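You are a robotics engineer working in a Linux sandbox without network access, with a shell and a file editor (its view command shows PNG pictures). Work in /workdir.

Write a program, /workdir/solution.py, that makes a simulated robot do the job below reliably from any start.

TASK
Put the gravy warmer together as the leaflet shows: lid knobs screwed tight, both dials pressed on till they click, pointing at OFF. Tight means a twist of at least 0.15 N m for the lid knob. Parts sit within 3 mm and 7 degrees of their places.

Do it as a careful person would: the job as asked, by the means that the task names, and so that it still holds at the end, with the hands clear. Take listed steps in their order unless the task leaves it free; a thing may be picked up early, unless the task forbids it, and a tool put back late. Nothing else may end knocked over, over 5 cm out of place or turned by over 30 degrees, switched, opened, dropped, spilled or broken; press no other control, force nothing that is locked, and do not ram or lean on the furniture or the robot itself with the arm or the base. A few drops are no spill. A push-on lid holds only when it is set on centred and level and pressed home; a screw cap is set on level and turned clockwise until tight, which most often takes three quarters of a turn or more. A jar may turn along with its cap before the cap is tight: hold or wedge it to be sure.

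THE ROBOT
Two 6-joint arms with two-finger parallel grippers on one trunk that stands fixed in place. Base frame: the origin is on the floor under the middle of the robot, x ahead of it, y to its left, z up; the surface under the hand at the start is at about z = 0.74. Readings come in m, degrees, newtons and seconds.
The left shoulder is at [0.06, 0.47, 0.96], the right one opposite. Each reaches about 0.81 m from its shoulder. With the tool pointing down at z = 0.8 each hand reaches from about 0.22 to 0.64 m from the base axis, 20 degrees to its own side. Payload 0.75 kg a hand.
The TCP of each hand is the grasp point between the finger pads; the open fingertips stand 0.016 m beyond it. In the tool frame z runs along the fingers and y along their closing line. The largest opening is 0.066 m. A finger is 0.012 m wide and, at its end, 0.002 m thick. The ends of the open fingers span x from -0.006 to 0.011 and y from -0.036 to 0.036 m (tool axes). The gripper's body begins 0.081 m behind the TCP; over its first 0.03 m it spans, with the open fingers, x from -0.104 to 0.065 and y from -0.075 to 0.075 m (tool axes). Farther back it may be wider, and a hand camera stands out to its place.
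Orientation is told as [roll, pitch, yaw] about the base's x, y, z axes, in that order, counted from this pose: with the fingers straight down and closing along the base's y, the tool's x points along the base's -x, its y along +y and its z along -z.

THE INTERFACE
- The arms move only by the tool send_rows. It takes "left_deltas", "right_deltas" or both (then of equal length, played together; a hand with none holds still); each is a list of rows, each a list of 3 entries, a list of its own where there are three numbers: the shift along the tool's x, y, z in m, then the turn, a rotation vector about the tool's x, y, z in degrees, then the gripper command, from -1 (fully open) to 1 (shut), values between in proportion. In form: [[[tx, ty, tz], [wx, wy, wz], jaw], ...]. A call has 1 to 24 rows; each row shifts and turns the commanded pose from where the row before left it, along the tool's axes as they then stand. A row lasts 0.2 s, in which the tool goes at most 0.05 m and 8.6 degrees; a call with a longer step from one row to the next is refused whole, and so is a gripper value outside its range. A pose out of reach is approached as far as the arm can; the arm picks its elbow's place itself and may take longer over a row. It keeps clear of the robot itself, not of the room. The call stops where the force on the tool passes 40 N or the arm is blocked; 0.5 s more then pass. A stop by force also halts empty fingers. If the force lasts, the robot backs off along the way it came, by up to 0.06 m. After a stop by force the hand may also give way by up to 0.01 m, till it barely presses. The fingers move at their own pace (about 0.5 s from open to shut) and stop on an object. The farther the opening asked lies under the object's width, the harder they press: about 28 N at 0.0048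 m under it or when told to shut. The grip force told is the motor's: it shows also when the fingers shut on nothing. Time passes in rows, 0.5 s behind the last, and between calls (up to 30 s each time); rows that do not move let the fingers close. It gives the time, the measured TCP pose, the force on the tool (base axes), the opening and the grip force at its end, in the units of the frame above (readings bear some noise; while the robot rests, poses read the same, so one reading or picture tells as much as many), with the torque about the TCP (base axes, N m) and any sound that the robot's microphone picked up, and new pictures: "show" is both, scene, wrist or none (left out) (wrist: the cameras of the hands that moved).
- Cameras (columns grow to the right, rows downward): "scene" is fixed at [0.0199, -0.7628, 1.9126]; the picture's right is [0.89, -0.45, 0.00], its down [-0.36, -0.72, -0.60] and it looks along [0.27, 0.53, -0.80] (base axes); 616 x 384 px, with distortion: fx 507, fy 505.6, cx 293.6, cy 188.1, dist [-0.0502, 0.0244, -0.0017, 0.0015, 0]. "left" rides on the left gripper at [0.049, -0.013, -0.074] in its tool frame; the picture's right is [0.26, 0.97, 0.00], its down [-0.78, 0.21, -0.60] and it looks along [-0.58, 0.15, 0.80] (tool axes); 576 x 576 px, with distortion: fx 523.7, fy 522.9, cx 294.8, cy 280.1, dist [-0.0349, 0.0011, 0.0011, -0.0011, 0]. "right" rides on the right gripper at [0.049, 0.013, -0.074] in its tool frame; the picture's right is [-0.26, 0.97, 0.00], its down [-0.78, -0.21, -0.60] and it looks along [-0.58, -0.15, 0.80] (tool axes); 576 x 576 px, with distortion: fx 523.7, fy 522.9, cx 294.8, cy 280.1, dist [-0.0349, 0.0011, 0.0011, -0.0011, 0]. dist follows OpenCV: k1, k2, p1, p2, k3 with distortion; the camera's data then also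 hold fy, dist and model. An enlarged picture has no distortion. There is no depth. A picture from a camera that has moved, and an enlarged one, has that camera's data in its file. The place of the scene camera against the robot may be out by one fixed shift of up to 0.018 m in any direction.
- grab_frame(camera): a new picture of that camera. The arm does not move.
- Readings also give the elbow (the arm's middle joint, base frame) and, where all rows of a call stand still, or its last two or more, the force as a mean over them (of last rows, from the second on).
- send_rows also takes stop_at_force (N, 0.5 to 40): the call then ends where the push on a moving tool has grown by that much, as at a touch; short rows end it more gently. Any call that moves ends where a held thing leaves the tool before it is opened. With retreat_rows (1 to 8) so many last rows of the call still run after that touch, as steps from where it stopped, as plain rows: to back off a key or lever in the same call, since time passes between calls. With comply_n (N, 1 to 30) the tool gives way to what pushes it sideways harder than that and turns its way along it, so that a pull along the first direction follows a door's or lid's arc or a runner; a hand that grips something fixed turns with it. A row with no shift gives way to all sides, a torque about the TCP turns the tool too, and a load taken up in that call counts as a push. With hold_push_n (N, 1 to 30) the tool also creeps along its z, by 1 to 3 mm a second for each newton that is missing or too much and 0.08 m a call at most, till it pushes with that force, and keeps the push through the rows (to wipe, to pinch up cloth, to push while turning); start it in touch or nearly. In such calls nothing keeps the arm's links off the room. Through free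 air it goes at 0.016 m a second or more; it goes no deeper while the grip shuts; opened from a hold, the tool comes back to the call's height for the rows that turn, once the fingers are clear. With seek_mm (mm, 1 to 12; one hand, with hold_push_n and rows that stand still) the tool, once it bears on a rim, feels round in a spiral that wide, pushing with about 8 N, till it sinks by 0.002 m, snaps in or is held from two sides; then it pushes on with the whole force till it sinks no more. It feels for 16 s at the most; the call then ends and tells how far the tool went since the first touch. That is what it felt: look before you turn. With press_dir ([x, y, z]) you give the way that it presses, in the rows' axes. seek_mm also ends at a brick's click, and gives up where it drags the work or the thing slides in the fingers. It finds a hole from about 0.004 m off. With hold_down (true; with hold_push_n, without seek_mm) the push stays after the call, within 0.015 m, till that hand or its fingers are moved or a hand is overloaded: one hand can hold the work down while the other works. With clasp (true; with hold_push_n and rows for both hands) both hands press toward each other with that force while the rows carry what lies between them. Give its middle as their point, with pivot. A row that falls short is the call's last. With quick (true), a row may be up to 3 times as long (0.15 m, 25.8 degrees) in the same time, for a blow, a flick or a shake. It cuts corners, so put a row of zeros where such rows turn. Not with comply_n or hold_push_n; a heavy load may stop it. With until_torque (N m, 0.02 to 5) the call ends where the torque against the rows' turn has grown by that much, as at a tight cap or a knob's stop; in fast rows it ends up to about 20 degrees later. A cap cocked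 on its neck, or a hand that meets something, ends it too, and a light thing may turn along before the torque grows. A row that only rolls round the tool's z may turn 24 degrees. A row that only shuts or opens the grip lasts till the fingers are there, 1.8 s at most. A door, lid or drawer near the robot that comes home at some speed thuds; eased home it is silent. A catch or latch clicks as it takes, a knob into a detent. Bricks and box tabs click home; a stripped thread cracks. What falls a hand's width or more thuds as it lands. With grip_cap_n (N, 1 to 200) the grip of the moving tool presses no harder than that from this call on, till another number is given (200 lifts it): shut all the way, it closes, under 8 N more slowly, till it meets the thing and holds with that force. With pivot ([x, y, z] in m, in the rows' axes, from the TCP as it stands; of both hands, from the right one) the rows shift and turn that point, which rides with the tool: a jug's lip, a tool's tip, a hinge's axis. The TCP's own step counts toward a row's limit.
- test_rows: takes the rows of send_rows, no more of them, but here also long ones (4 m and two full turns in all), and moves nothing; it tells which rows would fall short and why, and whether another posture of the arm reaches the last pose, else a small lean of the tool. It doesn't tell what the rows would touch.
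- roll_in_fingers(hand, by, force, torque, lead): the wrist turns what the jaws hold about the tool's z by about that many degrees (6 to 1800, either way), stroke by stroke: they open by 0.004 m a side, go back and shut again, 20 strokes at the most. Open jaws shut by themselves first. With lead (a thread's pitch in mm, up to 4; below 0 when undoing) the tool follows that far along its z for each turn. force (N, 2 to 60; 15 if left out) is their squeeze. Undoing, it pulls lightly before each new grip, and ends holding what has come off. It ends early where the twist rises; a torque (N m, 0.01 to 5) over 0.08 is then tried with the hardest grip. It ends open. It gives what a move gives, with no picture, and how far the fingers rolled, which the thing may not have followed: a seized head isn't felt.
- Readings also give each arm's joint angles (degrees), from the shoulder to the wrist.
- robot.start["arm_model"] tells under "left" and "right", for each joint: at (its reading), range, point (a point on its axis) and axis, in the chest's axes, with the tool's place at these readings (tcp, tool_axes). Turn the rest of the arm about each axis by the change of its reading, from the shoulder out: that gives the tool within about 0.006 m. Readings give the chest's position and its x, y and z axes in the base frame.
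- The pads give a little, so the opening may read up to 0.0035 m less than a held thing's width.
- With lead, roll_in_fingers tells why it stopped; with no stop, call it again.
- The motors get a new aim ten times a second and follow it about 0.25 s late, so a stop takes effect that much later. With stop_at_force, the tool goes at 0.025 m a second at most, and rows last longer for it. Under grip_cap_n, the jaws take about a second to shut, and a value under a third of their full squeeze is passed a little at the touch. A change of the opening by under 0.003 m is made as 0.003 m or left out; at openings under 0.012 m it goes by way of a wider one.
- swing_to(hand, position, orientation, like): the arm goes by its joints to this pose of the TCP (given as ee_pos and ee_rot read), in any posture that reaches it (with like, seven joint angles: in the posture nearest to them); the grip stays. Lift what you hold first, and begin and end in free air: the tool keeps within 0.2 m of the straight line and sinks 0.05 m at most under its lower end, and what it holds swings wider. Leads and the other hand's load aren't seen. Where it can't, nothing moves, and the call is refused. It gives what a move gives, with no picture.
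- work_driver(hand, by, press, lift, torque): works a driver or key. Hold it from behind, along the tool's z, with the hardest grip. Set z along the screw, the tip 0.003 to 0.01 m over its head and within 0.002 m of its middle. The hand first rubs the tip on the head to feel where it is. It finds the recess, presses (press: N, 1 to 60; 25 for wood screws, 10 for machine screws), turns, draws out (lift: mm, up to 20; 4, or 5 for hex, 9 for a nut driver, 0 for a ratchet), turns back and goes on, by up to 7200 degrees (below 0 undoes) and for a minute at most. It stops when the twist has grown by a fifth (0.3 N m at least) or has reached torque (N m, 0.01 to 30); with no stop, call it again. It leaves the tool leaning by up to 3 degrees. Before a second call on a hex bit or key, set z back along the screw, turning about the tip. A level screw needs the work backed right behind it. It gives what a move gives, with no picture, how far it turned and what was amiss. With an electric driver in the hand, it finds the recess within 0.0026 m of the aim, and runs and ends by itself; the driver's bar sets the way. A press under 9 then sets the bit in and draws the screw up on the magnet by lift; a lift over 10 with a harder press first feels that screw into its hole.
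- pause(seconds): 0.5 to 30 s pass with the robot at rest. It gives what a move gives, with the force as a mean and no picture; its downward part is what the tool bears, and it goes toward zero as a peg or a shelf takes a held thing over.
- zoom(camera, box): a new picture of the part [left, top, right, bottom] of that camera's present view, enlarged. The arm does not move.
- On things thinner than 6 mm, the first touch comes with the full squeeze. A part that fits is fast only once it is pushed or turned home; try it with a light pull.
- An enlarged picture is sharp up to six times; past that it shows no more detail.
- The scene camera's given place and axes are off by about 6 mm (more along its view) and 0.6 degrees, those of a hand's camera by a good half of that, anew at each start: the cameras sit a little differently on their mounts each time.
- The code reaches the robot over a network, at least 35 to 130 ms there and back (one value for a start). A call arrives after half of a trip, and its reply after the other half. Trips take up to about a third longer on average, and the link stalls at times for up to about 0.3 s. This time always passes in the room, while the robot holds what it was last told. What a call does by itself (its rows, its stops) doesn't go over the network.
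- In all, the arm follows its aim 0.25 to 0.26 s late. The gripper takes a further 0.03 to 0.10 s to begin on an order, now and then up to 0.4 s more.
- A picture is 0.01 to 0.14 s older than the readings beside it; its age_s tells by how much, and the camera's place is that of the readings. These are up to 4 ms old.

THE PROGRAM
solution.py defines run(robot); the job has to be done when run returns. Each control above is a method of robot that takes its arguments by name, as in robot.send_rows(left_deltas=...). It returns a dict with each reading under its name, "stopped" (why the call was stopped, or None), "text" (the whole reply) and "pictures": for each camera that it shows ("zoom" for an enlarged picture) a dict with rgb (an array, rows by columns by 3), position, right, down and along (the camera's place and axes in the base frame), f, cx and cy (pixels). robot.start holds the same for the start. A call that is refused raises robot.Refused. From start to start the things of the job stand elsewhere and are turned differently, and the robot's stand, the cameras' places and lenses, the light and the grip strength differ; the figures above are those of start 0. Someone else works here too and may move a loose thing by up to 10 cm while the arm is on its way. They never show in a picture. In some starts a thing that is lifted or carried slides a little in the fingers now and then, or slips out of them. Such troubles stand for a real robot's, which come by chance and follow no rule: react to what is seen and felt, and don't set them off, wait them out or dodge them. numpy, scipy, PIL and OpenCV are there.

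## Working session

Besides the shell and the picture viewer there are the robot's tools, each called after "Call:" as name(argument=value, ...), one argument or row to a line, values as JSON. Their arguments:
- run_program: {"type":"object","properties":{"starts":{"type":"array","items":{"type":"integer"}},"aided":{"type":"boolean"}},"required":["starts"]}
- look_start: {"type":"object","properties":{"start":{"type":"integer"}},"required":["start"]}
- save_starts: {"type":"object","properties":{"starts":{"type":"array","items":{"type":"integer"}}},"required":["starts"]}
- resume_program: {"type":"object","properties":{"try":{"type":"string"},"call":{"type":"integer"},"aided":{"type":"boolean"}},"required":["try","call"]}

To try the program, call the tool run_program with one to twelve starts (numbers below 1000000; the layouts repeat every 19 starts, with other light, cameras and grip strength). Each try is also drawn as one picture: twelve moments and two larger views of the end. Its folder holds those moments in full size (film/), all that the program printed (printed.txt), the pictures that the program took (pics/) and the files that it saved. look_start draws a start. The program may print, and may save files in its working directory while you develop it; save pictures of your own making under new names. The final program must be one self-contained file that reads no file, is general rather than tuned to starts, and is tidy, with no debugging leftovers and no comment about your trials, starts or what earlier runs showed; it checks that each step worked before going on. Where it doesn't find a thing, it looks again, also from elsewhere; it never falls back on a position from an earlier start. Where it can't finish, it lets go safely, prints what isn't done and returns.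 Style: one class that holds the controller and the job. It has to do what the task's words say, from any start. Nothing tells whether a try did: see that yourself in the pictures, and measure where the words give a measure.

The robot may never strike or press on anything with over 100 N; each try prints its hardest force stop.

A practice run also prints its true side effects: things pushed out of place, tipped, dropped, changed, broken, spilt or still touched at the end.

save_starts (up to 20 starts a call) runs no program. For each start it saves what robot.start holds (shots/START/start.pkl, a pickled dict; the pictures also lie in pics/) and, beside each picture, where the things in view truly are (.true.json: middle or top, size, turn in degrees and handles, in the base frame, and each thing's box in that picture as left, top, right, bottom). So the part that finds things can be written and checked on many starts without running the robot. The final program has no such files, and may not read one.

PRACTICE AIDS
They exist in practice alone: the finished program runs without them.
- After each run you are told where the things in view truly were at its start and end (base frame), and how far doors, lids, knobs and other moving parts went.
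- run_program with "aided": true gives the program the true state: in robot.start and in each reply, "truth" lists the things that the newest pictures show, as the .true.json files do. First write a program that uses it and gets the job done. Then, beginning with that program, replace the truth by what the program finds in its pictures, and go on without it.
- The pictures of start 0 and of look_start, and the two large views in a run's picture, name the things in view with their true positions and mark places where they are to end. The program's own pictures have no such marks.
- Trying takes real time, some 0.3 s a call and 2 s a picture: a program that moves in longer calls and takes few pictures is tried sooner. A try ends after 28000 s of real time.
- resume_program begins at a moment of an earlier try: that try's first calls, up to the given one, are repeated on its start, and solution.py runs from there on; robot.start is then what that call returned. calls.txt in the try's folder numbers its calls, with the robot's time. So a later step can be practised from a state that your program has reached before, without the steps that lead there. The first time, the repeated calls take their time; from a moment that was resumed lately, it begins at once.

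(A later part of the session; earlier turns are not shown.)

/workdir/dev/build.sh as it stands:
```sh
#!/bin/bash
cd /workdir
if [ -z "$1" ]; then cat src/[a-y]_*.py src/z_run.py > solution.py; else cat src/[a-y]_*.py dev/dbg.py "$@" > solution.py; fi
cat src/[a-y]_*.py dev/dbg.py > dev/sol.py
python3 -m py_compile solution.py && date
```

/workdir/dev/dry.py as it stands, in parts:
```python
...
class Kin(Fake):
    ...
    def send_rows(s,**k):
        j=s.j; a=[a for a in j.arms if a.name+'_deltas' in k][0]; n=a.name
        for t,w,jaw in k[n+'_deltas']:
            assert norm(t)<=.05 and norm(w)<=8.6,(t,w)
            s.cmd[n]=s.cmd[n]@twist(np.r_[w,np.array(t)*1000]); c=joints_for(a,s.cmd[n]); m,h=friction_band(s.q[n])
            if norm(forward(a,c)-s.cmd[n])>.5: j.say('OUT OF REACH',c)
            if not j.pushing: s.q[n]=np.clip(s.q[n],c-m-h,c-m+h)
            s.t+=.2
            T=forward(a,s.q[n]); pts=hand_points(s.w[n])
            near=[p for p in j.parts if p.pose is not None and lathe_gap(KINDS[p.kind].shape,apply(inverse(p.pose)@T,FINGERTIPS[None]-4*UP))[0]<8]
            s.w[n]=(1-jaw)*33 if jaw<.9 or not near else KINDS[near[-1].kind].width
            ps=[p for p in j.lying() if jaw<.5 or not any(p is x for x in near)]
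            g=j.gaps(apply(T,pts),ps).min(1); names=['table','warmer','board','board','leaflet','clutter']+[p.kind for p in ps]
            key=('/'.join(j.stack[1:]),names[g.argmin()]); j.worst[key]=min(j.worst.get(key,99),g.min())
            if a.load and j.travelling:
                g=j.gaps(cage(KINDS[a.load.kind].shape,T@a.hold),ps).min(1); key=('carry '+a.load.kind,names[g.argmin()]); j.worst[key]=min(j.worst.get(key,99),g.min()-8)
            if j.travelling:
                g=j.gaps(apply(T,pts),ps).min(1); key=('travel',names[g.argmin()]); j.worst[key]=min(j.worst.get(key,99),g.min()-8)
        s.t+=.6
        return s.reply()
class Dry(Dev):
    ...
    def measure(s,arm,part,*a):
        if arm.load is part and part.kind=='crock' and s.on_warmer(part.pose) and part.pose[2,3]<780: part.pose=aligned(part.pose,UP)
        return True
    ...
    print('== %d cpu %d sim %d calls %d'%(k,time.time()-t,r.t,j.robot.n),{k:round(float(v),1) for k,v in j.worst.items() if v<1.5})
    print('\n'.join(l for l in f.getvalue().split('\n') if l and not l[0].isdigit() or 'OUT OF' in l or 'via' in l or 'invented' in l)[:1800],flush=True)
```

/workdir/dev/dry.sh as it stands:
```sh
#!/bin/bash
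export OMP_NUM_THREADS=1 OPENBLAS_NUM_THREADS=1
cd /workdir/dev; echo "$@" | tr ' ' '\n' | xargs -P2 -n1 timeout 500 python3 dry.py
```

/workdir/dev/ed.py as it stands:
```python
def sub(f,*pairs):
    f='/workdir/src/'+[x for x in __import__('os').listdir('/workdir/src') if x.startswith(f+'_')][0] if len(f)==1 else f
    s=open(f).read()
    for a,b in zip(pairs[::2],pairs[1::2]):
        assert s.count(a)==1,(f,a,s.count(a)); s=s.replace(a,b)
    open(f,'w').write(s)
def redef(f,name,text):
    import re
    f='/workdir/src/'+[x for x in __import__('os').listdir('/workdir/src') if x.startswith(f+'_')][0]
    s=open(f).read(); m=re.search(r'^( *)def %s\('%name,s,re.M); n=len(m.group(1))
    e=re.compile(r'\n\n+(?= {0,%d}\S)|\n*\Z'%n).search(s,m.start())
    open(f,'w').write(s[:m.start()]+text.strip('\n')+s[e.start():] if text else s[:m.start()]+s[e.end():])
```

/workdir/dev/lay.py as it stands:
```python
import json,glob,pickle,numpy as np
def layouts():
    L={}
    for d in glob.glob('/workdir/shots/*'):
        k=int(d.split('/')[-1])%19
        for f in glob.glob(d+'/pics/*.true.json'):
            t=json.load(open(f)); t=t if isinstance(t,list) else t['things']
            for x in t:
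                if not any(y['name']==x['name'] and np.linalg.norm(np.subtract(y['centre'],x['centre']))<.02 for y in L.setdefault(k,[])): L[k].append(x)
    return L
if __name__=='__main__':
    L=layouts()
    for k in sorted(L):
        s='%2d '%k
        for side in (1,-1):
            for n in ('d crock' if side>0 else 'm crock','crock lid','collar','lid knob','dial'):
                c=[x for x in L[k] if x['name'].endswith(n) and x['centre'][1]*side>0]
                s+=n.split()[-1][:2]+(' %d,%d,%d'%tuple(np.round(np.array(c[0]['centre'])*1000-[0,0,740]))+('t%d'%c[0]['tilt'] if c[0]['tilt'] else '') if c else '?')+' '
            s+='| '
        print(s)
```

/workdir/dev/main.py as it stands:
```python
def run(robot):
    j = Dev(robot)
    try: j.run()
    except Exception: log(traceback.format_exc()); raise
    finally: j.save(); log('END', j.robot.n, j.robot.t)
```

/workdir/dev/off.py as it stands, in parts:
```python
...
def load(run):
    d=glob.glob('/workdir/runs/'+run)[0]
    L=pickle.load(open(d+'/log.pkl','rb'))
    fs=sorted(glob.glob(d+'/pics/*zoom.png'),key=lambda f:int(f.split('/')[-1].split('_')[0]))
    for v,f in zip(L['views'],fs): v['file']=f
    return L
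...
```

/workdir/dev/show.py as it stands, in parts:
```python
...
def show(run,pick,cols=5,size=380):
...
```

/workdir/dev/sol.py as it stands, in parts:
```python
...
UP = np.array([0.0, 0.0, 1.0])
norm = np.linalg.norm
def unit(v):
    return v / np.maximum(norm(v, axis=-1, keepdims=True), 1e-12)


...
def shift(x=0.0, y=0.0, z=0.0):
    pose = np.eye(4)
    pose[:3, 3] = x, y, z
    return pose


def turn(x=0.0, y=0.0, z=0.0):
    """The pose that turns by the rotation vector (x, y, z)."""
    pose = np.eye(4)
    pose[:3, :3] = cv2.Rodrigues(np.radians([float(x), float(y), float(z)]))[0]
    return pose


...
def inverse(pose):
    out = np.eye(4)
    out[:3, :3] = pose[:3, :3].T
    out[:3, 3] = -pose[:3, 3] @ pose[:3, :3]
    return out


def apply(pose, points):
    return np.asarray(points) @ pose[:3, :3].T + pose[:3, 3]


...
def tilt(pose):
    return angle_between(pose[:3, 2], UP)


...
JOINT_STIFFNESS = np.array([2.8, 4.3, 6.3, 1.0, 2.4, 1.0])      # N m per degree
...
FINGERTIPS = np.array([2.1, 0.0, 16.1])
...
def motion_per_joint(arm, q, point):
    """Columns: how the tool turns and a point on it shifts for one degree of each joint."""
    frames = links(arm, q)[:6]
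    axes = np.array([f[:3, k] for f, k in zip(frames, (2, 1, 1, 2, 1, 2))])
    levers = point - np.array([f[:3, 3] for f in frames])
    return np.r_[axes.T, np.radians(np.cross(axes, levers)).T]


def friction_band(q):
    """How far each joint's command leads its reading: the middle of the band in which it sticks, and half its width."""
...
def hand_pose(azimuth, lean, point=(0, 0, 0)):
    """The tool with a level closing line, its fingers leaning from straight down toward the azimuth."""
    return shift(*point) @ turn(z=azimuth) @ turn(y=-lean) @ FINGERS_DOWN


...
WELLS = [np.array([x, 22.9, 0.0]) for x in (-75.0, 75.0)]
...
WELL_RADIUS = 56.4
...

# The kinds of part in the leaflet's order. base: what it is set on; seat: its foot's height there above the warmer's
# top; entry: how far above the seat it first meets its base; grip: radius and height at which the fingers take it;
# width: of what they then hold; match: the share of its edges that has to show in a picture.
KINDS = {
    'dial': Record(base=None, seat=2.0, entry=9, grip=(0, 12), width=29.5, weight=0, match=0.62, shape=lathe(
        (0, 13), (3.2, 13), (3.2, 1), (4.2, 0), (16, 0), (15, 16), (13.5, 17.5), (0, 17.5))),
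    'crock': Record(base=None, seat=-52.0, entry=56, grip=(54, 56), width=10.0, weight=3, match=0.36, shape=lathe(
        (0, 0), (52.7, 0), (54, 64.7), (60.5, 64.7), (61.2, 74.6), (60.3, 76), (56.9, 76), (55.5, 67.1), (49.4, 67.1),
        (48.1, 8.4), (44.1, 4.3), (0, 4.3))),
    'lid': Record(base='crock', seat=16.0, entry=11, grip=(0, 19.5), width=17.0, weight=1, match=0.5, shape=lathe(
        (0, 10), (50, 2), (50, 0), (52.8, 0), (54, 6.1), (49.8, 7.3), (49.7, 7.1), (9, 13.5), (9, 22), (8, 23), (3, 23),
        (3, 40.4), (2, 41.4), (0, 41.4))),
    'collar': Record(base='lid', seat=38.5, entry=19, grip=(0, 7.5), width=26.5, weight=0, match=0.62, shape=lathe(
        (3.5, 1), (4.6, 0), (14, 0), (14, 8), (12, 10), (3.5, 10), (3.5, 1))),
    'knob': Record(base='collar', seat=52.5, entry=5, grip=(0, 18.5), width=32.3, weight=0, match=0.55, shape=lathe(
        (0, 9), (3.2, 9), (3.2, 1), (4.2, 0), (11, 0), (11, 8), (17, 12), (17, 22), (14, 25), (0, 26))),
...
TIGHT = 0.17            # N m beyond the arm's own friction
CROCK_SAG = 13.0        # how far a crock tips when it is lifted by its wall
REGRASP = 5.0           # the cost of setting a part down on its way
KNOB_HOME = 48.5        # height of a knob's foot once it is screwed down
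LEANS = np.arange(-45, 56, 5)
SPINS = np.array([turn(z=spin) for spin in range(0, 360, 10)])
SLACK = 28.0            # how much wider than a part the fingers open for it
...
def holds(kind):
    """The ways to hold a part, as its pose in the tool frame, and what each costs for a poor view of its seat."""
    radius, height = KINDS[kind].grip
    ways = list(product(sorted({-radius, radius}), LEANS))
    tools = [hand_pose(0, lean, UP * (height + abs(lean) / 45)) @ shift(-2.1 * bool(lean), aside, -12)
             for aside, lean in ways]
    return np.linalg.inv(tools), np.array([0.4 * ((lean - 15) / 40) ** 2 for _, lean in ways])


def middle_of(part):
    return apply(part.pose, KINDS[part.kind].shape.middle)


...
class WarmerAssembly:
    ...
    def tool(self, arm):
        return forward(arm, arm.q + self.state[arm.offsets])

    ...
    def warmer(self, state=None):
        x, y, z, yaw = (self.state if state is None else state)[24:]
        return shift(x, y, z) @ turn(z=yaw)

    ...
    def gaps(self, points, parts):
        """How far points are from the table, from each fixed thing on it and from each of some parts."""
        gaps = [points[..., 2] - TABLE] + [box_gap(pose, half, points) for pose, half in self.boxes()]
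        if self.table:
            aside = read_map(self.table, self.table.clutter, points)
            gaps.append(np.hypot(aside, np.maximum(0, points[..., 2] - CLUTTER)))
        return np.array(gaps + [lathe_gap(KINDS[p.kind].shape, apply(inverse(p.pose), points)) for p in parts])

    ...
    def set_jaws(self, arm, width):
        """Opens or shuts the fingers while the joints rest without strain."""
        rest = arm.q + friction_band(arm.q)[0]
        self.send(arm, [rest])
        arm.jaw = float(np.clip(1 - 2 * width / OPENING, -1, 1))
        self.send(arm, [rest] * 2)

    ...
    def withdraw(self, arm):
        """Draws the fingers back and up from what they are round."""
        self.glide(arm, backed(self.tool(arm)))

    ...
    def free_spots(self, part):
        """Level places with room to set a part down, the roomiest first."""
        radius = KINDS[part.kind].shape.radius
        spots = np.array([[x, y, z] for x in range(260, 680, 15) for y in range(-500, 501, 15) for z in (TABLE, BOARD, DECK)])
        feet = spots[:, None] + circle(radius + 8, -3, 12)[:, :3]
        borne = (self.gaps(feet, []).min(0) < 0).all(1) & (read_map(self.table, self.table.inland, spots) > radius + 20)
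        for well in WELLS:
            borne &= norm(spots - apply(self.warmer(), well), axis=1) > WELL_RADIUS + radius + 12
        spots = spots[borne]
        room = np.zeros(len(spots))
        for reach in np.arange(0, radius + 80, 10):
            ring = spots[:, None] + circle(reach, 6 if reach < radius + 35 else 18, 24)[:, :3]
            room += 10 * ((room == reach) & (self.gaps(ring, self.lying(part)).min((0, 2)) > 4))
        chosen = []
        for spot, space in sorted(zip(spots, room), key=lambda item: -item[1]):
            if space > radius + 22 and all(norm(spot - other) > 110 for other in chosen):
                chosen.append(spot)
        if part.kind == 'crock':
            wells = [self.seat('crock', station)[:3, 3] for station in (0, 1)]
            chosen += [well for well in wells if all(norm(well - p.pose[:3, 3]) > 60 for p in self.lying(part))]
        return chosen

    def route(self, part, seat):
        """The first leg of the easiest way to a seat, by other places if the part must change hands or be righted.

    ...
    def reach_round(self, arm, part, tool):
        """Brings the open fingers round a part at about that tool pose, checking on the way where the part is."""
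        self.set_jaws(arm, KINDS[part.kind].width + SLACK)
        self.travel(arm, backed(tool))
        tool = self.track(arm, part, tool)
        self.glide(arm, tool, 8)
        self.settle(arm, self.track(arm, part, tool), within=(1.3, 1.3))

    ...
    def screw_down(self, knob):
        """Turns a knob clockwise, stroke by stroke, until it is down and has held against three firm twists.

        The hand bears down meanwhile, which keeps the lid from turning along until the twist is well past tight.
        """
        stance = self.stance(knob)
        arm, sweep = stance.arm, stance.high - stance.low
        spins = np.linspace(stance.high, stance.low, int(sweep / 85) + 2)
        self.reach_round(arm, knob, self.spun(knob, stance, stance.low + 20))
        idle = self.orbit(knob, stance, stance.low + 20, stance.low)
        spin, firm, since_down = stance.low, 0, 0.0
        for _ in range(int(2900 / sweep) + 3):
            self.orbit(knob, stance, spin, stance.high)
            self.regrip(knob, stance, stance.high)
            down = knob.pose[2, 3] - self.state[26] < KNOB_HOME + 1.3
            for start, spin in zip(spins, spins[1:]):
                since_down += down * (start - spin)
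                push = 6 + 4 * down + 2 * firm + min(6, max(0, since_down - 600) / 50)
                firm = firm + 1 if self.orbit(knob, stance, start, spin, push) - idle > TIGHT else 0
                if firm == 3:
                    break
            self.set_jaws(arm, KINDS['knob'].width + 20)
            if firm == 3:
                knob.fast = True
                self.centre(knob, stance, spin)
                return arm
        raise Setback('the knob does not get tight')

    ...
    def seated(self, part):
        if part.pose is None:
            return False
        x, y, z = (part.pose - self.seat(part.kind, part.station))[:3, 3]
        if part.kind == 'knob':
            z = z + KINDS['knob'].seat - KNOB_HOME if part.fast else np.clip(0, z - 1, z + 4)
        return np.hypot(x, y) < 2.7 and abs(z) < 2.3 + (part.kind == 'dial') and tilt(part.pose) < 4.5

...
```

```bash
cd /workdir/dev && sed -n 40,156p ycal.py | cut -c1-260
```

```text
def fitpart(j, v, name, pose, S):
    f = fit_pose(v, lambda eye: outline(SHAPES[name], eye), pose, S, j.rng, 2)
    if name == 'dial':
        a = pointer_turn(v, f.pose)
        if a is not None: f.pose = f.pose @ turn(z=a)
    j.views[-1].setdefault('fits', []).append((name, inverse(v.pose) @ f.pose, f.match))
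    return f
def seepart(j, L, name, pose):
    shape = SHAPES[name]; P = pose[:3, 3]; j.tag = name
    for lean in (0, 10, 20):
        q = j.solve(L, j.viewpoint(L, P + [0, 0, shape.height / 2], hand_pose(heading(P - L.shoulder), lean), 170 + 2 * shape.radius))
        if q is not None: break
    j.sweep(L, q)
    if P[2] < 760:
        j.robot.grab_frame(camera=L.name); C = np.array(min([t for t in j.robot.truth if t['name'].endswith(name)], key=lambda t: norm(np.array(t['centre']) * 1000 - P))['centre']) * 1000
        if norm(C[:2] - P[:2]) > 5: return seepart(j, L, name, placed(pose, np.r_[C[:2], P[2]]))
    f = fitpart(j, j.look(L, cage(shape, pose, 15)), name, pose, variances(1, 1, .01, 6, 6, 2))
    print(name, '%.2f' % f.match, f.pose[:3, 3], 'yaw %.1f' % heading(f.pose[:3, 0]))
    return aligned(f.pose, UP)
def held(j, L, name):
    pose = j.tool(L) @ L.held; j.tag = name + ' held'
    f = fitpart(j, j.look(L, cage(SHAPES[name], pose, 6)), name, pose, variances(*[8 if name == 'crock' else 2] * 2, .01, *[8 if name == 'crock' else 2] * 3))
    print('  held %.2f' % f.match, untwist(inverse(pose) @ f.pose), L.width)
    L.held = inverse(j.tool(L)) @ f.pose
def grab(j, L, name, pose, G, w):
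    j.set_jaws(L, w)
    j.sweep(L, j.solve(L, shift(z=60) @ G)); j.glide(L, G, 8); j.settle(L, G)
    j.set_jaws(L, 0); j.read(j.robot.pause(seconds=.5))
    L.held = inverse(j.tool(L)) @ pose
    j.glide(L, shift(z=10) @ G, 10); held(j, L, name)
def tr(j, L, name, near):
    j.robot.grab_frame(camera=L.name); t = j.true(name, near)
    return t and (t['centre'], t['yaw'], t['tilt'], t['foot_top_z'], {k: v for k, v in t.items() if k not in ('name', 'centre', 'size', 'yaw', 'tilt', 'foot_top_z')})
def loaded(j, L, pose, force, torque=0):
    q = joints_for(L, pose); P = (pose @ L.held)[:3, 3]
    tau = np.r_[0, 0, torque, 0, 0, -force * 57.3e-3] @ motion_per_joint(L, q, P)
    q = q - j.state[L.offsets]; middle, half = friction_band(q)
    return q + middle + L.bias + tau / JOINT_STIFFNESS + half * np.tanh(tau / JOINT_STIFFNESS)
def status(j, L, goal, tag=''):
    print('   ', tag, untwist(inverse(goal) @ j.tool(L) @ L.held), 'F', L.force, 'T', j.reply[L.name + '_torque'], 'w %.1f' % L.width)
    j.events.append(dict(tag=tag, arm=L.name, q=L.q, cmd=L.command, F=L.force, T=j.reply[L.name + '_torque']))
def hover(j, L, name, pose, goal, h, w, z, lean, y=0):
    az = heading(pose[:3, 3] - L.shoulder)
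    for da in (0, -20, 20, -40, 40):
        G = hand_pose(az + da, lean, pose[:3, 3] + [0, 0, h]) @ shift(-2.1, y, -12)
        if j.solve(L, G) is not None: break
    grab(j, L, name, pose, G, w)
    j.glide(L, shift(z=130) @ G)
    if name == 'crock': held(j, L, name)
    T = aligned(j.tool(L) @ L.held, UP)
    goal = placed(turn(z=heading(goal[:3, 3] - L.shoulder) - az - da) @ T, goal[:3, 3])
    j.sweep(L, j.solve(L, shift(z=z + 30) @ goal @ inverse(L.held)))
    j.glide(L, shift(z=z) @ goal @ inverse(L.held))
    held(j, L, name)
    return goal
def arc(j, L, P, most=70):
    az = heading(P - L.shoulder); best = []
    for lean in range(0, 56, 5):
        a = 0
        while a < most and all(j.solve(L, hand_pose(az + s * (a + 5), lean, P + [0, 0, z]) @ shift(-2.1, 0, -12)) is not None for s in (1, -1) for z in (0, 15)): a += 5
        best.append((a, -lean))
    a, lean = max(best)
    return az, a, -lean
def around(j, L, P, lean, a0, a1, step=4):
    return [hand_pose(a0 + (a1 - a0) * s, lean, P) @ shift(-2.1, 0, -12) for s in j.eased(abs(a1 - a0) / step)]
def free(j, L, poses):
    return j.follow(L, [joints_for(L, p) - j.state[L.offsets] for p in poses])
def leave(j, L, w):
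    j.set_jaws(L, w); j.glide(L, shift(z=30) @ j.tool(L) @ shift(z=-30)); j.set_jaws(L, 66)
def do_dial(j, L, k, lean):
    pose = seepart(j, L, 'dial', truepose(j, 'dial', L.shoulder))
    goal = hover(j, L, 'dial', pose, j.warmer() @ shift(*SHAFTS[k]), 12, 50, 35, lean)
    W = j.warmer() @ shift(*SHAFTS[k]); j.tag = 'shaft'
    v = masked(j.look(L, apply(W, CORNERS * 45)), cage(SHAPES['dial'], j.tool(L) @ L.held, 1))
    f = fit_pose(v, lambda eye: moved(shift(*-SHAFTS[k]), j.warmer_edges(eye)), W, variances(.3, .3, .3, 1.5, 1.5, 1.5), j.rng)
    goal = placed(goal, f.pose[:3, 3]); H = lambda z: shift(z=z) @ goal @ inverse(L.held)
    j.glide(L, H(16), 5); j.settle(L, H(15), L.held[:3, 3], (.7, 1.5)); j.glide(L, H(3), 3); status(j, L, goal, 'z3')
    j.set_jaws(L, 45); print(tr(j, L, 'dial', goal[:3, 3]))
    P = goal[:3, 3] + [0, 0, 15]; az, a, lean = arc(j, L, P); print('arc', a, lean)
    need = wrap(j.state[27] - heading(goal[:3, 0])); n = int(abs(need) / (2 * a)) + 1; now = az
    j.glide(L, hand_pose(az, lean, P) @ shift(-2.1, 0, -12))
    for i in range(n):
        path = around(j, L, P, lean, now, az - need / n / 2); free(j, L, path); j.settle(L, path[-1]); j.set_jaws(L, 0)
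        now = az + need / n / 2; path = around(j, L, P, lean, az - need / n / 2, now); free(j, L, path)
        print('  stroke', round(need / n), untwist(inverse(path[-1]) @ j.tool(L)), L.force); j.set_jaws(L, 45); print(tr(j, L, 'dial', goal[:3, 3]))
    leave(j, L, 45); j.set_jaws(L, 8)
    top = shift(*goal[:3, 3] + [0, 0, 21]); L.held = shift(6, 0, 16.1) @ inverse(hand_pose(az, lean)); H = lambda z: shift(z=z) @ top @ inverse(L.held)
    j.glide(L, H(20)); j.glide(L, H(4), 5); j.settle(L, H(4)); j.glide(L, H(-1), 3); status(j, L, top, 'touch')
    if j.state[24] > 550:
        for F in (10, 20, 28):
            j.read(j.robot.send_rows(**{L.name + '_deltas': [[[0, 0, 0], [0, 0, 0], L.jaw]] * 12}, hold_push_n=F, press_dir=(-j.tool(L)[2, :3]).tolist())); status(j, L, top, 'hp%d' % F)
        print(j.reply['text'][:900]); j.swing(L, j.solve(L, H(30)))
    else:
        for F in (5, 10, 15, 20, 25, 30):
            j.send(L, np.linspace(L.command, loaded(j, L, H(-1), F), 4)[1:]); status(j, L, top, 'F%d' % F)
        j.glide(L, H(30))
    j.set_jaws(L, 66); print(tr(j, L, 'dial', goal[:3, 3])); j.glide(L, H(80) @ shift(z=-50))
def do_stack(j, L, k, lean, names):
    well = j.warmer() @ shift(*WELLS[k])
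    for name, h, w, z, y, base in (('crock', 56, 40, 66, 54, -52), ('lid', 19, 40, 25, 0, 16), ('collar', 7.5, 45, 35, 0, 38), ('knob', 19, 55, 20, 0, 54)):
        if name not in names: continue
        pose = seepart(j, L, name, truepose(j, name, L.shoulder))
        goal = hover(j, L, name, pose, well @ shift(z=base), h, w, z, lean, y)
        if name in ('collar', 'knob'):
            j.tag = 'stud'
            under = 'lid' if name == 'collar' else 'stud'
            v = masked(j.look(L, cage(SHAPES[under], lid, 6)), cage(SHAPES[name], j.tool(L) @ L.held, 1))
            f = fitpart(j, v, under, lid, variances(.5, .5, .01, 2, 2, 1.5)); print('  stud %.2f' % f.match, untwist(inverse(lid) @ f.pose))
            goal = placed(goal, apply(f.pose, [0, 0, 23 if name == 'collar' else 16]))
        H = lambda z: shift(z=z) @ goal @ inverse(L.held)
        z -= 6 if name == 'crock' else 13
        j.glide(L, H(z + 1), 5); j.settle(L, H(z), L.held[:3, 3], (.7, 1.5)); status(j, L, goal, 'hover'); print(tr(j, L, name if name != 'knob' else 'lid knob', goal[:3, 3]))
        for s in (.6, .3, 0):
            j.glide(L, H(z * s), 4); status(j, L, goal, 'z%d' % (z * s))
        if name == 'knob': return goal
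        leave(j, L, w)
        lid = seepart(j, L, name, goal); print('  rel', apply(inverse(well), lid[:3, 3]), tr(j, L, name, goal[:3, 3] + [0, 0, SHAPES[name].height / 2]))
```

```bash
cd /workdir/dev && for r in 011_start1 011_start11 012_start30 013_start30; do echo $r; cat ../runs/$r/printed.txt ../runs/$r/log.txt 2>/dev/null | grep -A10 "^crock" | head -11 | cut -c1-160; done
```

```text
011_start1
011_start11
012_start30
013_start30
crock 0.56 [601.62 290.01 751.26] yaw -92.0
  held 0.47 [ 3.63  6.95 -0.   -9.43  5.31 -7.14] 10.4
  held 0.52 [  2.9   10.23  -0.   -12.81   2.56  -7.93] 10.0
  held 0.51 [-0.    0.17 -0.   -0.38 -0.77  0.16] 10.0
    hover [ 0.06  0.6  -0.01 -0.36 -0.   58.98] F [ 6.3 -2.4 -4.1] T [0.02, -0.31, 0.1] w 10.0
([0.577, 0.098, 0.871], -114.0, 1, [0.831, 0.911], {})
    z36 [ 0.04  0.33  0.28 -2.7   0.84 34.44] F [ 4.4 -2.1  1.3] T [0.25, 0.01, 0.01] w 10.0
    z18 [-0.02  0.33  0.56 -2.36  0.6  16.81] F [ 2.  -0.5  0.5] T [0.3, 0.02, -0.01] w 10.0
    z0 [ 0.15  0.25  0.18 -1.3   0.17  0.58] F [1.1 0.3 1.3] T [0.25, -0.08, 0.04] w 10.0
crock 0.56 [586.45  93.26 768.96] yaw -109.7
  rel [  0.08  -1.67 -53.15] ([0.578, 0.098, 0.808], -112.0, 0, [0.77, 0.847], {})
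```

```bash
cd /workdir/dev && python3 - <<'E'
from ed import *
sub('c',"grip=(54, 56), width=10.0","grip=(52, 56), width=10.0",
"CROCK_SAG = 13.0        # how far a crock tips when it is lifted by its wall","CROCK_ROLL = 17.0       # the fingers' slant at which a crock hangs level by its wall",
"""    tools = [hand_pose(0, lean, UP * (height + abs(lean) / 45)) @ shift(-2.1 * bool(lean), aside, -12)
             for aside, lean in ways]
""","""    tools = [shift(0, aside, height + abs(lean) / 45) @ turn(x=-np.sign(aside) * CROCK_ROLL) @ hand_pose(0, lean)
             @ shift(-FINGERTIPS[0], 0, -12) for aside, lean in ways]
""",
"""# The kinds of part in the leaflet's order. base: what it is set on; seat: its foot's height there above the warmer's
# top; entry: how far above the seat it first meets its base; grip: radius and height at which the fingers take it;
# width: of what they then hold; match: the share of its edges that has to show in a picture.""",
"""# The kinds of part in the leaflet's order. base: what it is set on; seat: its foot's height above the warmer's top when
# it is let go; sinks: how much lower it ends; entry: how far above the seat it first meets its base; grip: radius and
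# height at which the fingers take it; width: of what they then hold; match: the share of its edges that has to show.""",
"base=None, seat=2.0, entry=9,","base=None, seat=2.0, sinks=1.5, entry=9,",
"base=None, seat=-52.0, entry=56,","base=None, seat=-49.0, sinks=3, entry=53,",
"seat=16.0, entry=11,","seat=16.0, sinks=0, entry=11,","seat=38.5, entry=19,","seat=38.5, sinks=0, entry=19,","seat=52.5, entry=5,","seat=52.5, sinks=4, entry=5,",
"KNOB_HOME = 48.5        # height of a knob's foot once it is screwed down\n","")
sub('f',"""        if part.kind == 'crock':
            grip = shift(*apply(self.tool(arm), FINGERTIPS - 12 * UP))
            hinge = unit(np.cross(UP, middle_of(part) - grip[:3, 3]))
            part.pose = grip @ turn(*hinge * CROCK_SAG) @ inverse(grip) @ part.pose
            arm.hold = inverse(self.tool(arm)) @ part.pose
            self.measure(arm, part, 6.0, 3.0, 3.0)
""","","""        for well in WELLS:
            borne &= norm(spots - apply(self.warmer(), well), axis=1) > WELL_RADIUS + radius + 12
""","",
"""        self.set_jaws(arm, KINDS[part.kind].width + SLACK)
        self.withdraw(arm)""","""        self.set_jaws(arm, KINDS[part.kind].width + 18)
        self.withdraw(arm)""")
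sub('d',"""        if self.table:
            aside = read_map""","""        for well in apply(self.warmer(), WELLS):
            inward = WELL_RADIUS + 16 - norm((points - well)[..., :2], axis=-1)
            gaps[1] = np.maximum(gaps[1], np.minimum(inward, points[..., 2] - well[2] + 10))
        if self.table:
            aside = read_map""")
sub('g',"< KNOB_HOME + 1.3","< KINDS['knob'].seat - KINDS['knob'].sinks + 1.3",
"""        if part.kind == 'knob':
            z = z + KINDS['knob'].seat - KNOB_HOME if part.fast else np.clip(0, z - 1, z + 4)
        return np.hypot(x, y) < 2.7 and abs(z) < 2.3 + (part.kind == 'dial') and tilt(part.pose) < 4.5""",
"""        sinks = KINDS[part.kind].sinks
        loose = part.kind in ('dial', 'knob') and not part.fast
        return np.hypot(x, y) < 2.7 and -3 < z + sinks < 2.3 + loose * (sinks + 1) and tilt(part.pose) < 4.5""")
E
sed -i "s/part.pose=aligned(part.pose,UP)/pass\n        if not arm.load and part.kind=='crock' and s.on_warmer(part.pose): part.pose[2,3]=770/" dry.py
sed -i "s/if l and not l\[0\].isdigit() or/if l and not l[0].isdigit() and 'HEARD' not in l and 'Not done' not in l or/" dry.py
./build.sh dev/main.py; ./dry.sh 0 1 2 3
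```

```text
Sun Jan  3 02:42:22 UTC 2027
== 1 cpu 19 sim 345 calls 224 {('', 'dial'): -0.6, ('', 'crock'): 0.4}
crock on the cream side: the crock does not go down
crock on the cream side: the right arm cannot get at the crock
crock on the cream side: the right arm cannot get at the crock
crock on the cream side: the right arm cannot get at the crock
crock on the cream side: the right arm cannot get at the crock
crock on the cream side: the right arm cannot get at the crock
crock on the cream side: the right arm cannot get at the crock
Stopped: the crock on the cream side could not be fitted.
== 0 cpu 19 sim 325 calls 204 {('', 'dial'): -0.6, ('point_at_off', 'dial'): -0.8}
2 invented knob
crock on the cream side: the crock does not go down
crock on the cream side: the left arm cannot get at the crock
crock on the cream side: the left arm cannot get at the crock
crock on the cream side: the left arm cannot get at the crock
crock on the cream side: the left arm cannot get at the crock
crock on the cream side: the left arm cannot get at the crock
crock on the cream side: the left arm cannot get at the crock
Stopped: the crock on the cream side could not be fitted.
== 2 cpu 21 sim 575 calls 310 {('', 'warmer'): 0.5, ('', 'dial'): -0.8, ('point_at_off', 'dial'): -1.0, ('', 'crock'): 0.2, ('', 'lid'): -0.6, ('', 'collar'): -1.0, ('', 'knob'): -1.0}
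2 route dial 1 cost 5.9 right lean 20 ('via', array([395.,  70., 822.]), 0) 3.3s
Traceback (most recent call last):
  File "/workdir/dev/dry.py", line 70, in orbit
    part.pose=shift(z=(b-a)/360*(part.pose[2,3]>DECK+KNOB_HOME))@part.pose; s.robot.r.twist=.3*(part.pose[2,3]<=DECK+KNOB_HOME)
                                                     ^^^^^^^^^
NameError: name 'KNOB_HOME' is not defined
== 3 cpu 26 sim 366 calls 223 {('', 'dial'): -1.0, ('point_at_off', 'dial'): -1.0}
crock on the red side: the crock does not go down
crock on the red side: the right arm cannot get at the crock
crock on the red side: the right arm cannot get at the crock
crock on the red side: the right arm cannot get at the crock
crock on the red side: the right arm cannot get at the crock
crock on the red side: the right arm cannot get at the crock
crock on the red side: the right arm cannot get at the crock
Stopped: the crock on the red side could not be fitted.
```

```bash
cd /workdir/dev && sed -i "s/KNOB_HOME/48.5/g" dry.py; grep -n -B22 -A8 -m1 "does not go down" ../v/dry0.txt | cut -c1-150; grep route ../v/dry[0-3].txt | cut -c1-110
```

```text
83-118   glide [0.9 0.5 4.7] F [0 0 0]
84-119   glide [0.6 0.3 5. ] F [0 0 0]
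85-120   glide [0.4 0.5 4.8] F [0 0 0]
86-121   glide [0.6 0.3 4.8] F [0 0 0]
87-126   settle 5 [1.  0.6 6.2] [0.3 0.1 1.6]
88-127   glide [0.3 0.7 4.7] F [0 0 0]
89-128   glide [0.4 0.2 4.8] F [0 0 0]
90-129   glide [0.2 0.5 4.7] F [0 0 0]
91-130   glide [0.6 0.2 4.7] F [0 0 0]
92-135   settle 5 [0.9 0.5 6.1] [0.2 0.  1.7]
93-136   glide [0.3 0.7 4.7] F [0 0 0]
94-137   glide [0.3 0.2 4.8] F [0 0 0]
95-138   glide [0.2 0.5 4.7] F [0 0 0]
96-139   glide [0.6 0.2 4.7] F [0 0 0]
97-144   settle 5 [0.9 0.5 6.1] [0.2 0.  1.8]
98-145   glide [0.2 0.7 4.6] F [0 0 0]
99-146   glide [0.3 0.2 4.8] F [0 0 0]
100-147   glide [0.1 0.5 4.6] F [0 0 0]
101-148   glide [0.5 0.2 3.8] F [0 0 0]
102-153   settle 5 [0.8 0.4 5.2] [0.2 0.  1.7]
103-154   glide [0.2 0.7 4.6] F [0 0 0]
104-155   glide [0.3 0.2 4.7] F [0 0 0]
105:crock on the cream side: the crock does not go down
106-155  > recover t=254
107-160  route crock 1 cost 156.4 left lean 15 direct 2.0s
108-160  > inspect left t=260
109-162  > examine left crock1 t=270
110-163  > pick left crock1 t=271
111-crock on the cream side: the left arm cannot get at the crock
112-163  > recover t=271
113-168  route crock 1 cost 156.4 left lean 15 direct 2.0s
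../v/dry0.txt:2 route dial 0 cost 0.8 left lean 15 direct 0.4s
../v/dry0.txt:2 route dial 1 cost 0.5 right lean 10 direct 0.3s
../v/dry0.txt:2 route dial 0 cost 2.5 left lean 45 direct 0.2s
../v/dry0.txt:2 route dial 1 cost 0.5 right lean 0 direct 0.4s
../v/dry0.txt:2  route dial 0 cost 0.8 left lean 15 direct 0.4s
../v/dry0.txt:40  route dial 1 cost 0.6 right lean 10 direct 0.3s
../v/dry0.txt:99 route crock 0 cost 2.2 left lean 0 direct 0.6s
../v/dry0.txt:99 route crock 1 cost 2.5 right lean 0 direct 0.4s
../v/dry0.txt:99  route crock 1 cost 2.5 right lean 0 direct 0.4s
../v/dry0.txt:160  route crock 1 cost 156.4 left lean 15 direct 2.0s
../v/dry0.txt:168  route crock 1 cost 156.4 left lean 15 direct 2.0s
../v/dry0.txt:175  route crock 1 cost 156.4 left lean 15 direct 2.1s
../v/dry0.txt:182  route crock 1 cost 156.4 left lean 15 direct 2.0s
../v/dry0.txt:189  route crock 1 cost 156.4 left lean 15 direct 2.0s
../v/dry0.txt:196  route crock 1 cost 156.4 left lean 15 direct 2.1s
../v/dry1.txt:2 route dial 0 cost 0.8 left lean -15 direct 0.4s
../v/dry1.txt:2 route dial 1 cost 0.6 right lean 5 direct 0.4s
../v/dry1.txt:2 route dial 0 cost 1.0 left lean 20 direct 0.3s
../v/dry1.txt:2 route dial 1 cost 1.4 right lean 30 direct 0.4s
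../v/dry1.txt:2  route dial 0 cost 0.8 left lean -15 direct 0.3s
../v/dry1.txt:40  route dial 1 cost 0.6 right lean 5 direct 0.4s
../v/dry1.txt:78 route crock 0 cost 2.3 left lean 0 direct 0.4s
../v/dry1.txt:78 route crock 1 cost 2.3 right lean 0 direct 0.5s
../v/dry1.txt:78  route crock 0 cost 2.3 left lean 0 direct 0.4s
../v/dry1.txt:115  route crock 1 cost 2.3 right lean 0 direct 0.5s
../v/dry1.txt:181  route crock 1 cost 104.5 right lean 0 direct 1.8s
../v/dry1.txt:188  route crock 1 cost 104.5 right lean 0 direct 1.8s
../v/dry1.txt:195  route crock 1 cost 104.5 right lean 0 direct 2.0s
../v/dry1.txt:202  route crock 1 cost 104.5 right lean 0 direct 1.9s
../v/dry1.txt:209  route crock 1 cost 104.5 right lean 0 direct 1.8s
../v/dry1.txt:216  route crock 1 cost 104.5 right lean 0 direct 1.8s
../v/dry2.txt:2 route dial 0 cost 0.9 left lean 25 direct 0.2s
../v/dry2.txt:2 route dial 1 cost 0.6 right lean 30 direct 0.3s
../v/dry2.txt:2 route dial 0 cost 0.7 left lean 15 direct 0.3s
../v/dry2.txt:2 route dial 1 cost 5.9 right lean 20 ('via', array([395.,  70., 822.]), 0) 3.3s
../v/dry2.txt:2  route dial 0 cost 0.9 left lean 25 direct 0.2s
../v/dry2.txt:60  route dial 1 cost 0.6 right lean 30 direct 0.5s
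../v/dry2.txt:116 route crock 0 cost 8.1 left lean 10 direct 0.4s
../v/dry2.txt:116 route crock 1 cost 2.6 right lean 0 direct 0.6s
../v/dry2.txt:116  route crock 0 cost 8.1 left lean 10 direct 0.4s
../v/dry2.txt:151  route crock 1 cost 2.6 right lean 0 direct 0.6s
../v/dry2.txt:188 route lid 0 cost 1.8 left lean 40 direct 0.3s
../v/dry2.txt:188 route lid 1 cost 0.6 right lean 15 direct 0.5s
../v/dry2.txt:188 route lid 0 cost 0.8 left lean 20 direct 0.5s
../v/dry2.txt:188 route lid 1 cost 1.9 right lean 45 direct 0.3s
../v/dry2.txt:188  route lid 0 cost 1.8 left lean 40 direct 0.4s
../v/dry2.txt:215  route lid 1 cost 0.6 right lean 15 direct 0.3s
../v/dry2.txt:239 route collar 0 cost 2.7 left lean 40 direct 0.2s
../v/dry2.txt:239 route collar 1 cost 0.5 right lean 15 direct 0.2s
../v/dry2.txt:239 route collar 0 cost 0.5 left lean 20 direct 0.3s
../v/dry2.txt:239 route collar 1 cost 1.9 right lean 45 direct 0.1s
../v/dry2.txt:239  route collar 1 cost 1.9 right lean 45 direct 0.1s
../v/dry2.txt:260  route collar 0 cost 0.5 left lean 20 direct 0.3s
../v/dry2.txt:281 route knob 0 cost 1.2 left lean 45 direct 0.2s
../v/dry2.txt:281 route knob 1 cost 0.1 right lean 15 direct 0.3s
../v/dry2.txt:281 route knob 0 cost 0.2 left lean 20 direct 0.3s
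../v/dry2.txt:281 route knob 1 cost 1.4 right lean 45 direct 0.2s
../v/dry2.txt:281  route knob 0 cost 1.2 left lean 45 direct 0.2s
../v/dry3.txt:2 route dial 0 cost 0.7 left lean 20 direct 0.2s
../v/dry3.txt:2 route dial 1 cost 1.7 right lean 40 direct 0.3s
../v/dry3.txt:2 route dial 0 cost 0.4 left lean 0 direct 0.3s
../v/dry3.txt:2 route dial 1 cost 4.1 right lean 50 direct 0.2s
../v/dry3.txt:2  route dial 1 cost 1.7 right lean 40 direct 0.3s
../v/dry3.txt:59  route dial 0 cost 0.7 left lean 20 direct 0.2s
../v/dry3.txt:118 route crock 0 cost 2.4 left lean 0 direct 0.5s
../v/dry3.txt:118 route crock 1 cost 2.3 right lean 0 direct 0.6s
../v/dry3.txt:118  route crock 0 cost 2.4 left lean 0 direct 0.5s
../v/dry3.txt:179  route crock 0 cost 65.1 right lean 0 direct 3.0s
../v/dry3.txt:187  route crock 0 cost 65.1 right lean 0 direct 2.7s
../v/dry3.txt:194  route crock 0 cost 65.1 right lean 0 direct 2.7s
../v/dry3.txt:201  route crock 0 cost 65.1 right lean 0 direct 3.0s
../v/dry3.txt:208  route crock 0 cost 65.1 right lean 0 direct 4.0s
../v/dry3.txt:215  route crock 0 cost 65.1 right lean 0 direct 3.0s
```

```bash
cd /workdir/dev && python3 - <<'E'
from ed import *
sub('dry.py',"m,h=friction_band(s.q[n])\n","m,h=friction_band(s.q[n])\n            if a.load: m=m+KINDS[a.load.kind].weight*np.degrees(motion_per_joint(a,c,apply(s.cmd[n],FINGERTIPS))[5])/1000/JOINT_STIFFNESS\n")
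E
./dry.sh 0 1 2 3 4 5 6 7 8 9 10 11 12 13 14 15 16 17 18 2>&1 | sed -E "s/\('(point_at_off|screw_down|screw_down\/centre|)', '(dial|knob|collar|lid|crock)'\): -?[01]\.[0-9],? ?//g" | uniq
```

```text
== 1 cpu 21 sim 1027 calls 461 {}
The gravy warmer is put together.
== 0 cpu 21 sim 1082 calls 493 {}
2 invented knob
The gravy warmer is put together.
== 2 cpu 21 sim 1160 calls 566 {}
2 route dial 1 cost 5.9 right lean 20 ('via', array([395.,  70., 822.]), 0) 2.7s
The gravy warmer is put together.
== 3 cpu 20 sim 1102 calls 506 {}
The gravy warmer is put together.
== 5 cpu 20 sim 1069 calls 517 {}
The gravy warmer is put together.
== 4 cpu 40 sim 1015 calls 462 {('pick', 'board'): -0.4, }
The gravy warmer is put together.
== 6 cpu 29 sim 1136 calls 524 {}
2 route dial 0 cost 7.3 left lean 45 ('via', array([ 425., -155.,  822.]), 0) 3.5s
The gravy warmer is put together.
== 7 cpu 38 sim 1106 calls 495 {('pick', 'warmer'): -0.0, }
95 route crock 1 cost 13.9 right lean 0 ('via', array([395.1, 147.2, 773. ]), 0) 4.0s
95  route crock 1 cost 13.9 right lean 0 ('via', array([395.1, 147.2, 773. ]), 0) 3.5s
The gravy warmer is put together.
== 8 cpu 39 sim 1065 calls 499 {}
167 route collar 0 cost 6.1 left lean 5 ('via', array([305.,  55., 740.]), 0) 6.5s
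210 route knob 0 cost 5.4 left lean 10 ('via', array([305.,  70., 740.]), 0) 7.1s
The gravy warmer is put together.
== 10 cpu 49 sim 1049 calls 485 {('pick', 'crock'): -1.4, ('pick', 'lid'): -2.2, }
179 route collar 1 cost 23.1 right lean -5 ('via', array([350., -50., 822.]), 0) 5.5s
The gravy warmer is put together.
== 9 cpu 73 sim 424 calls 237 {}
2 invented collar
2 route dial 1 cost 6.2 right lean 5 ('via', array([320.,  -5., 740.]), 0) 5.0s
186 route collar 1 cost 62.9 left lean 0 ('via', array([530., 385., 752.]), 0) 4.9s
collar on the cream side: the left arm cannot get at the collar
Stopped: the collar on the cream side could not be fitted.
== 11 cpu 36 sim 1073 calls 505 {}
180 route collar 1 cost 6.8 right lean 10 ('via', array([350., -20., 740.]), 0) 5.9s
222 route knob 1 cost 6.1 right lean 15 ('via', array([ 365., -110.,  740.]), 0) 4.8s
The gravy warmer is put together.
== 12 cpu 30 sim 1011 calls 443 {}
The gravy warmer is put together.
== 13 cpu 30 sim 1057 calls 481 {}
The gravy warmer is put together.
== 14 cpu 33 sim 1037 calls 488 {}
2 invented collar
2 route dial 1 cost 5.7 right lean 10 ('via', array([455., -20., 822.]), 0) 4.3s
120 route lid 1 cost 10.3 right lean 40 ('via', array([395., 160., 740.]), 0) 1.6s
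162 route collar 1 cost 7.3 right lean 5 ('via', array([ 365., -110.,  740.]), 0) 4.0s
204 route knob 1 cost 5.9 right lean 10 ('via', array([365., -95., 740.]), 0) 3.6s
The gravy warmer is put together.
== 15 cpu 26 sim 1149 calls 541 {}
The gravy warmer is put together.
== 17 cpu 28 sim 1055 calls 496 {}
The gravy warmer is put together.
== 16 cpu 50 sim 1113 calls 513 {('pick', 'warmer'): 0.4, }
110 route crock 1 cost 11.7 right lean 0 ('via', array([453. ,  74.9, 773. ]), 0) 2.7s
110  route crock 1 cost 11.7 right lean 0 ('via', array([453. ,  74.9, 773. ]), 0) 2.6s
218 route collar 1 cost 7.6 right lean 10 ('via', array([350., -80., 740.]), 0) 5.5s
258 route knob 1 cost 6.2 right lean 15 ('via', array([350., -80., 740.]), 0) 5.2s
The gravy warmer is put together.
== 18 cpu 92 sim 528 calls 289 {}
2 invented collar
knob on the red side: the left camera has no view of [ 479. -494.  753.]
Stopped: the knob on the red side could not be fitted.
```

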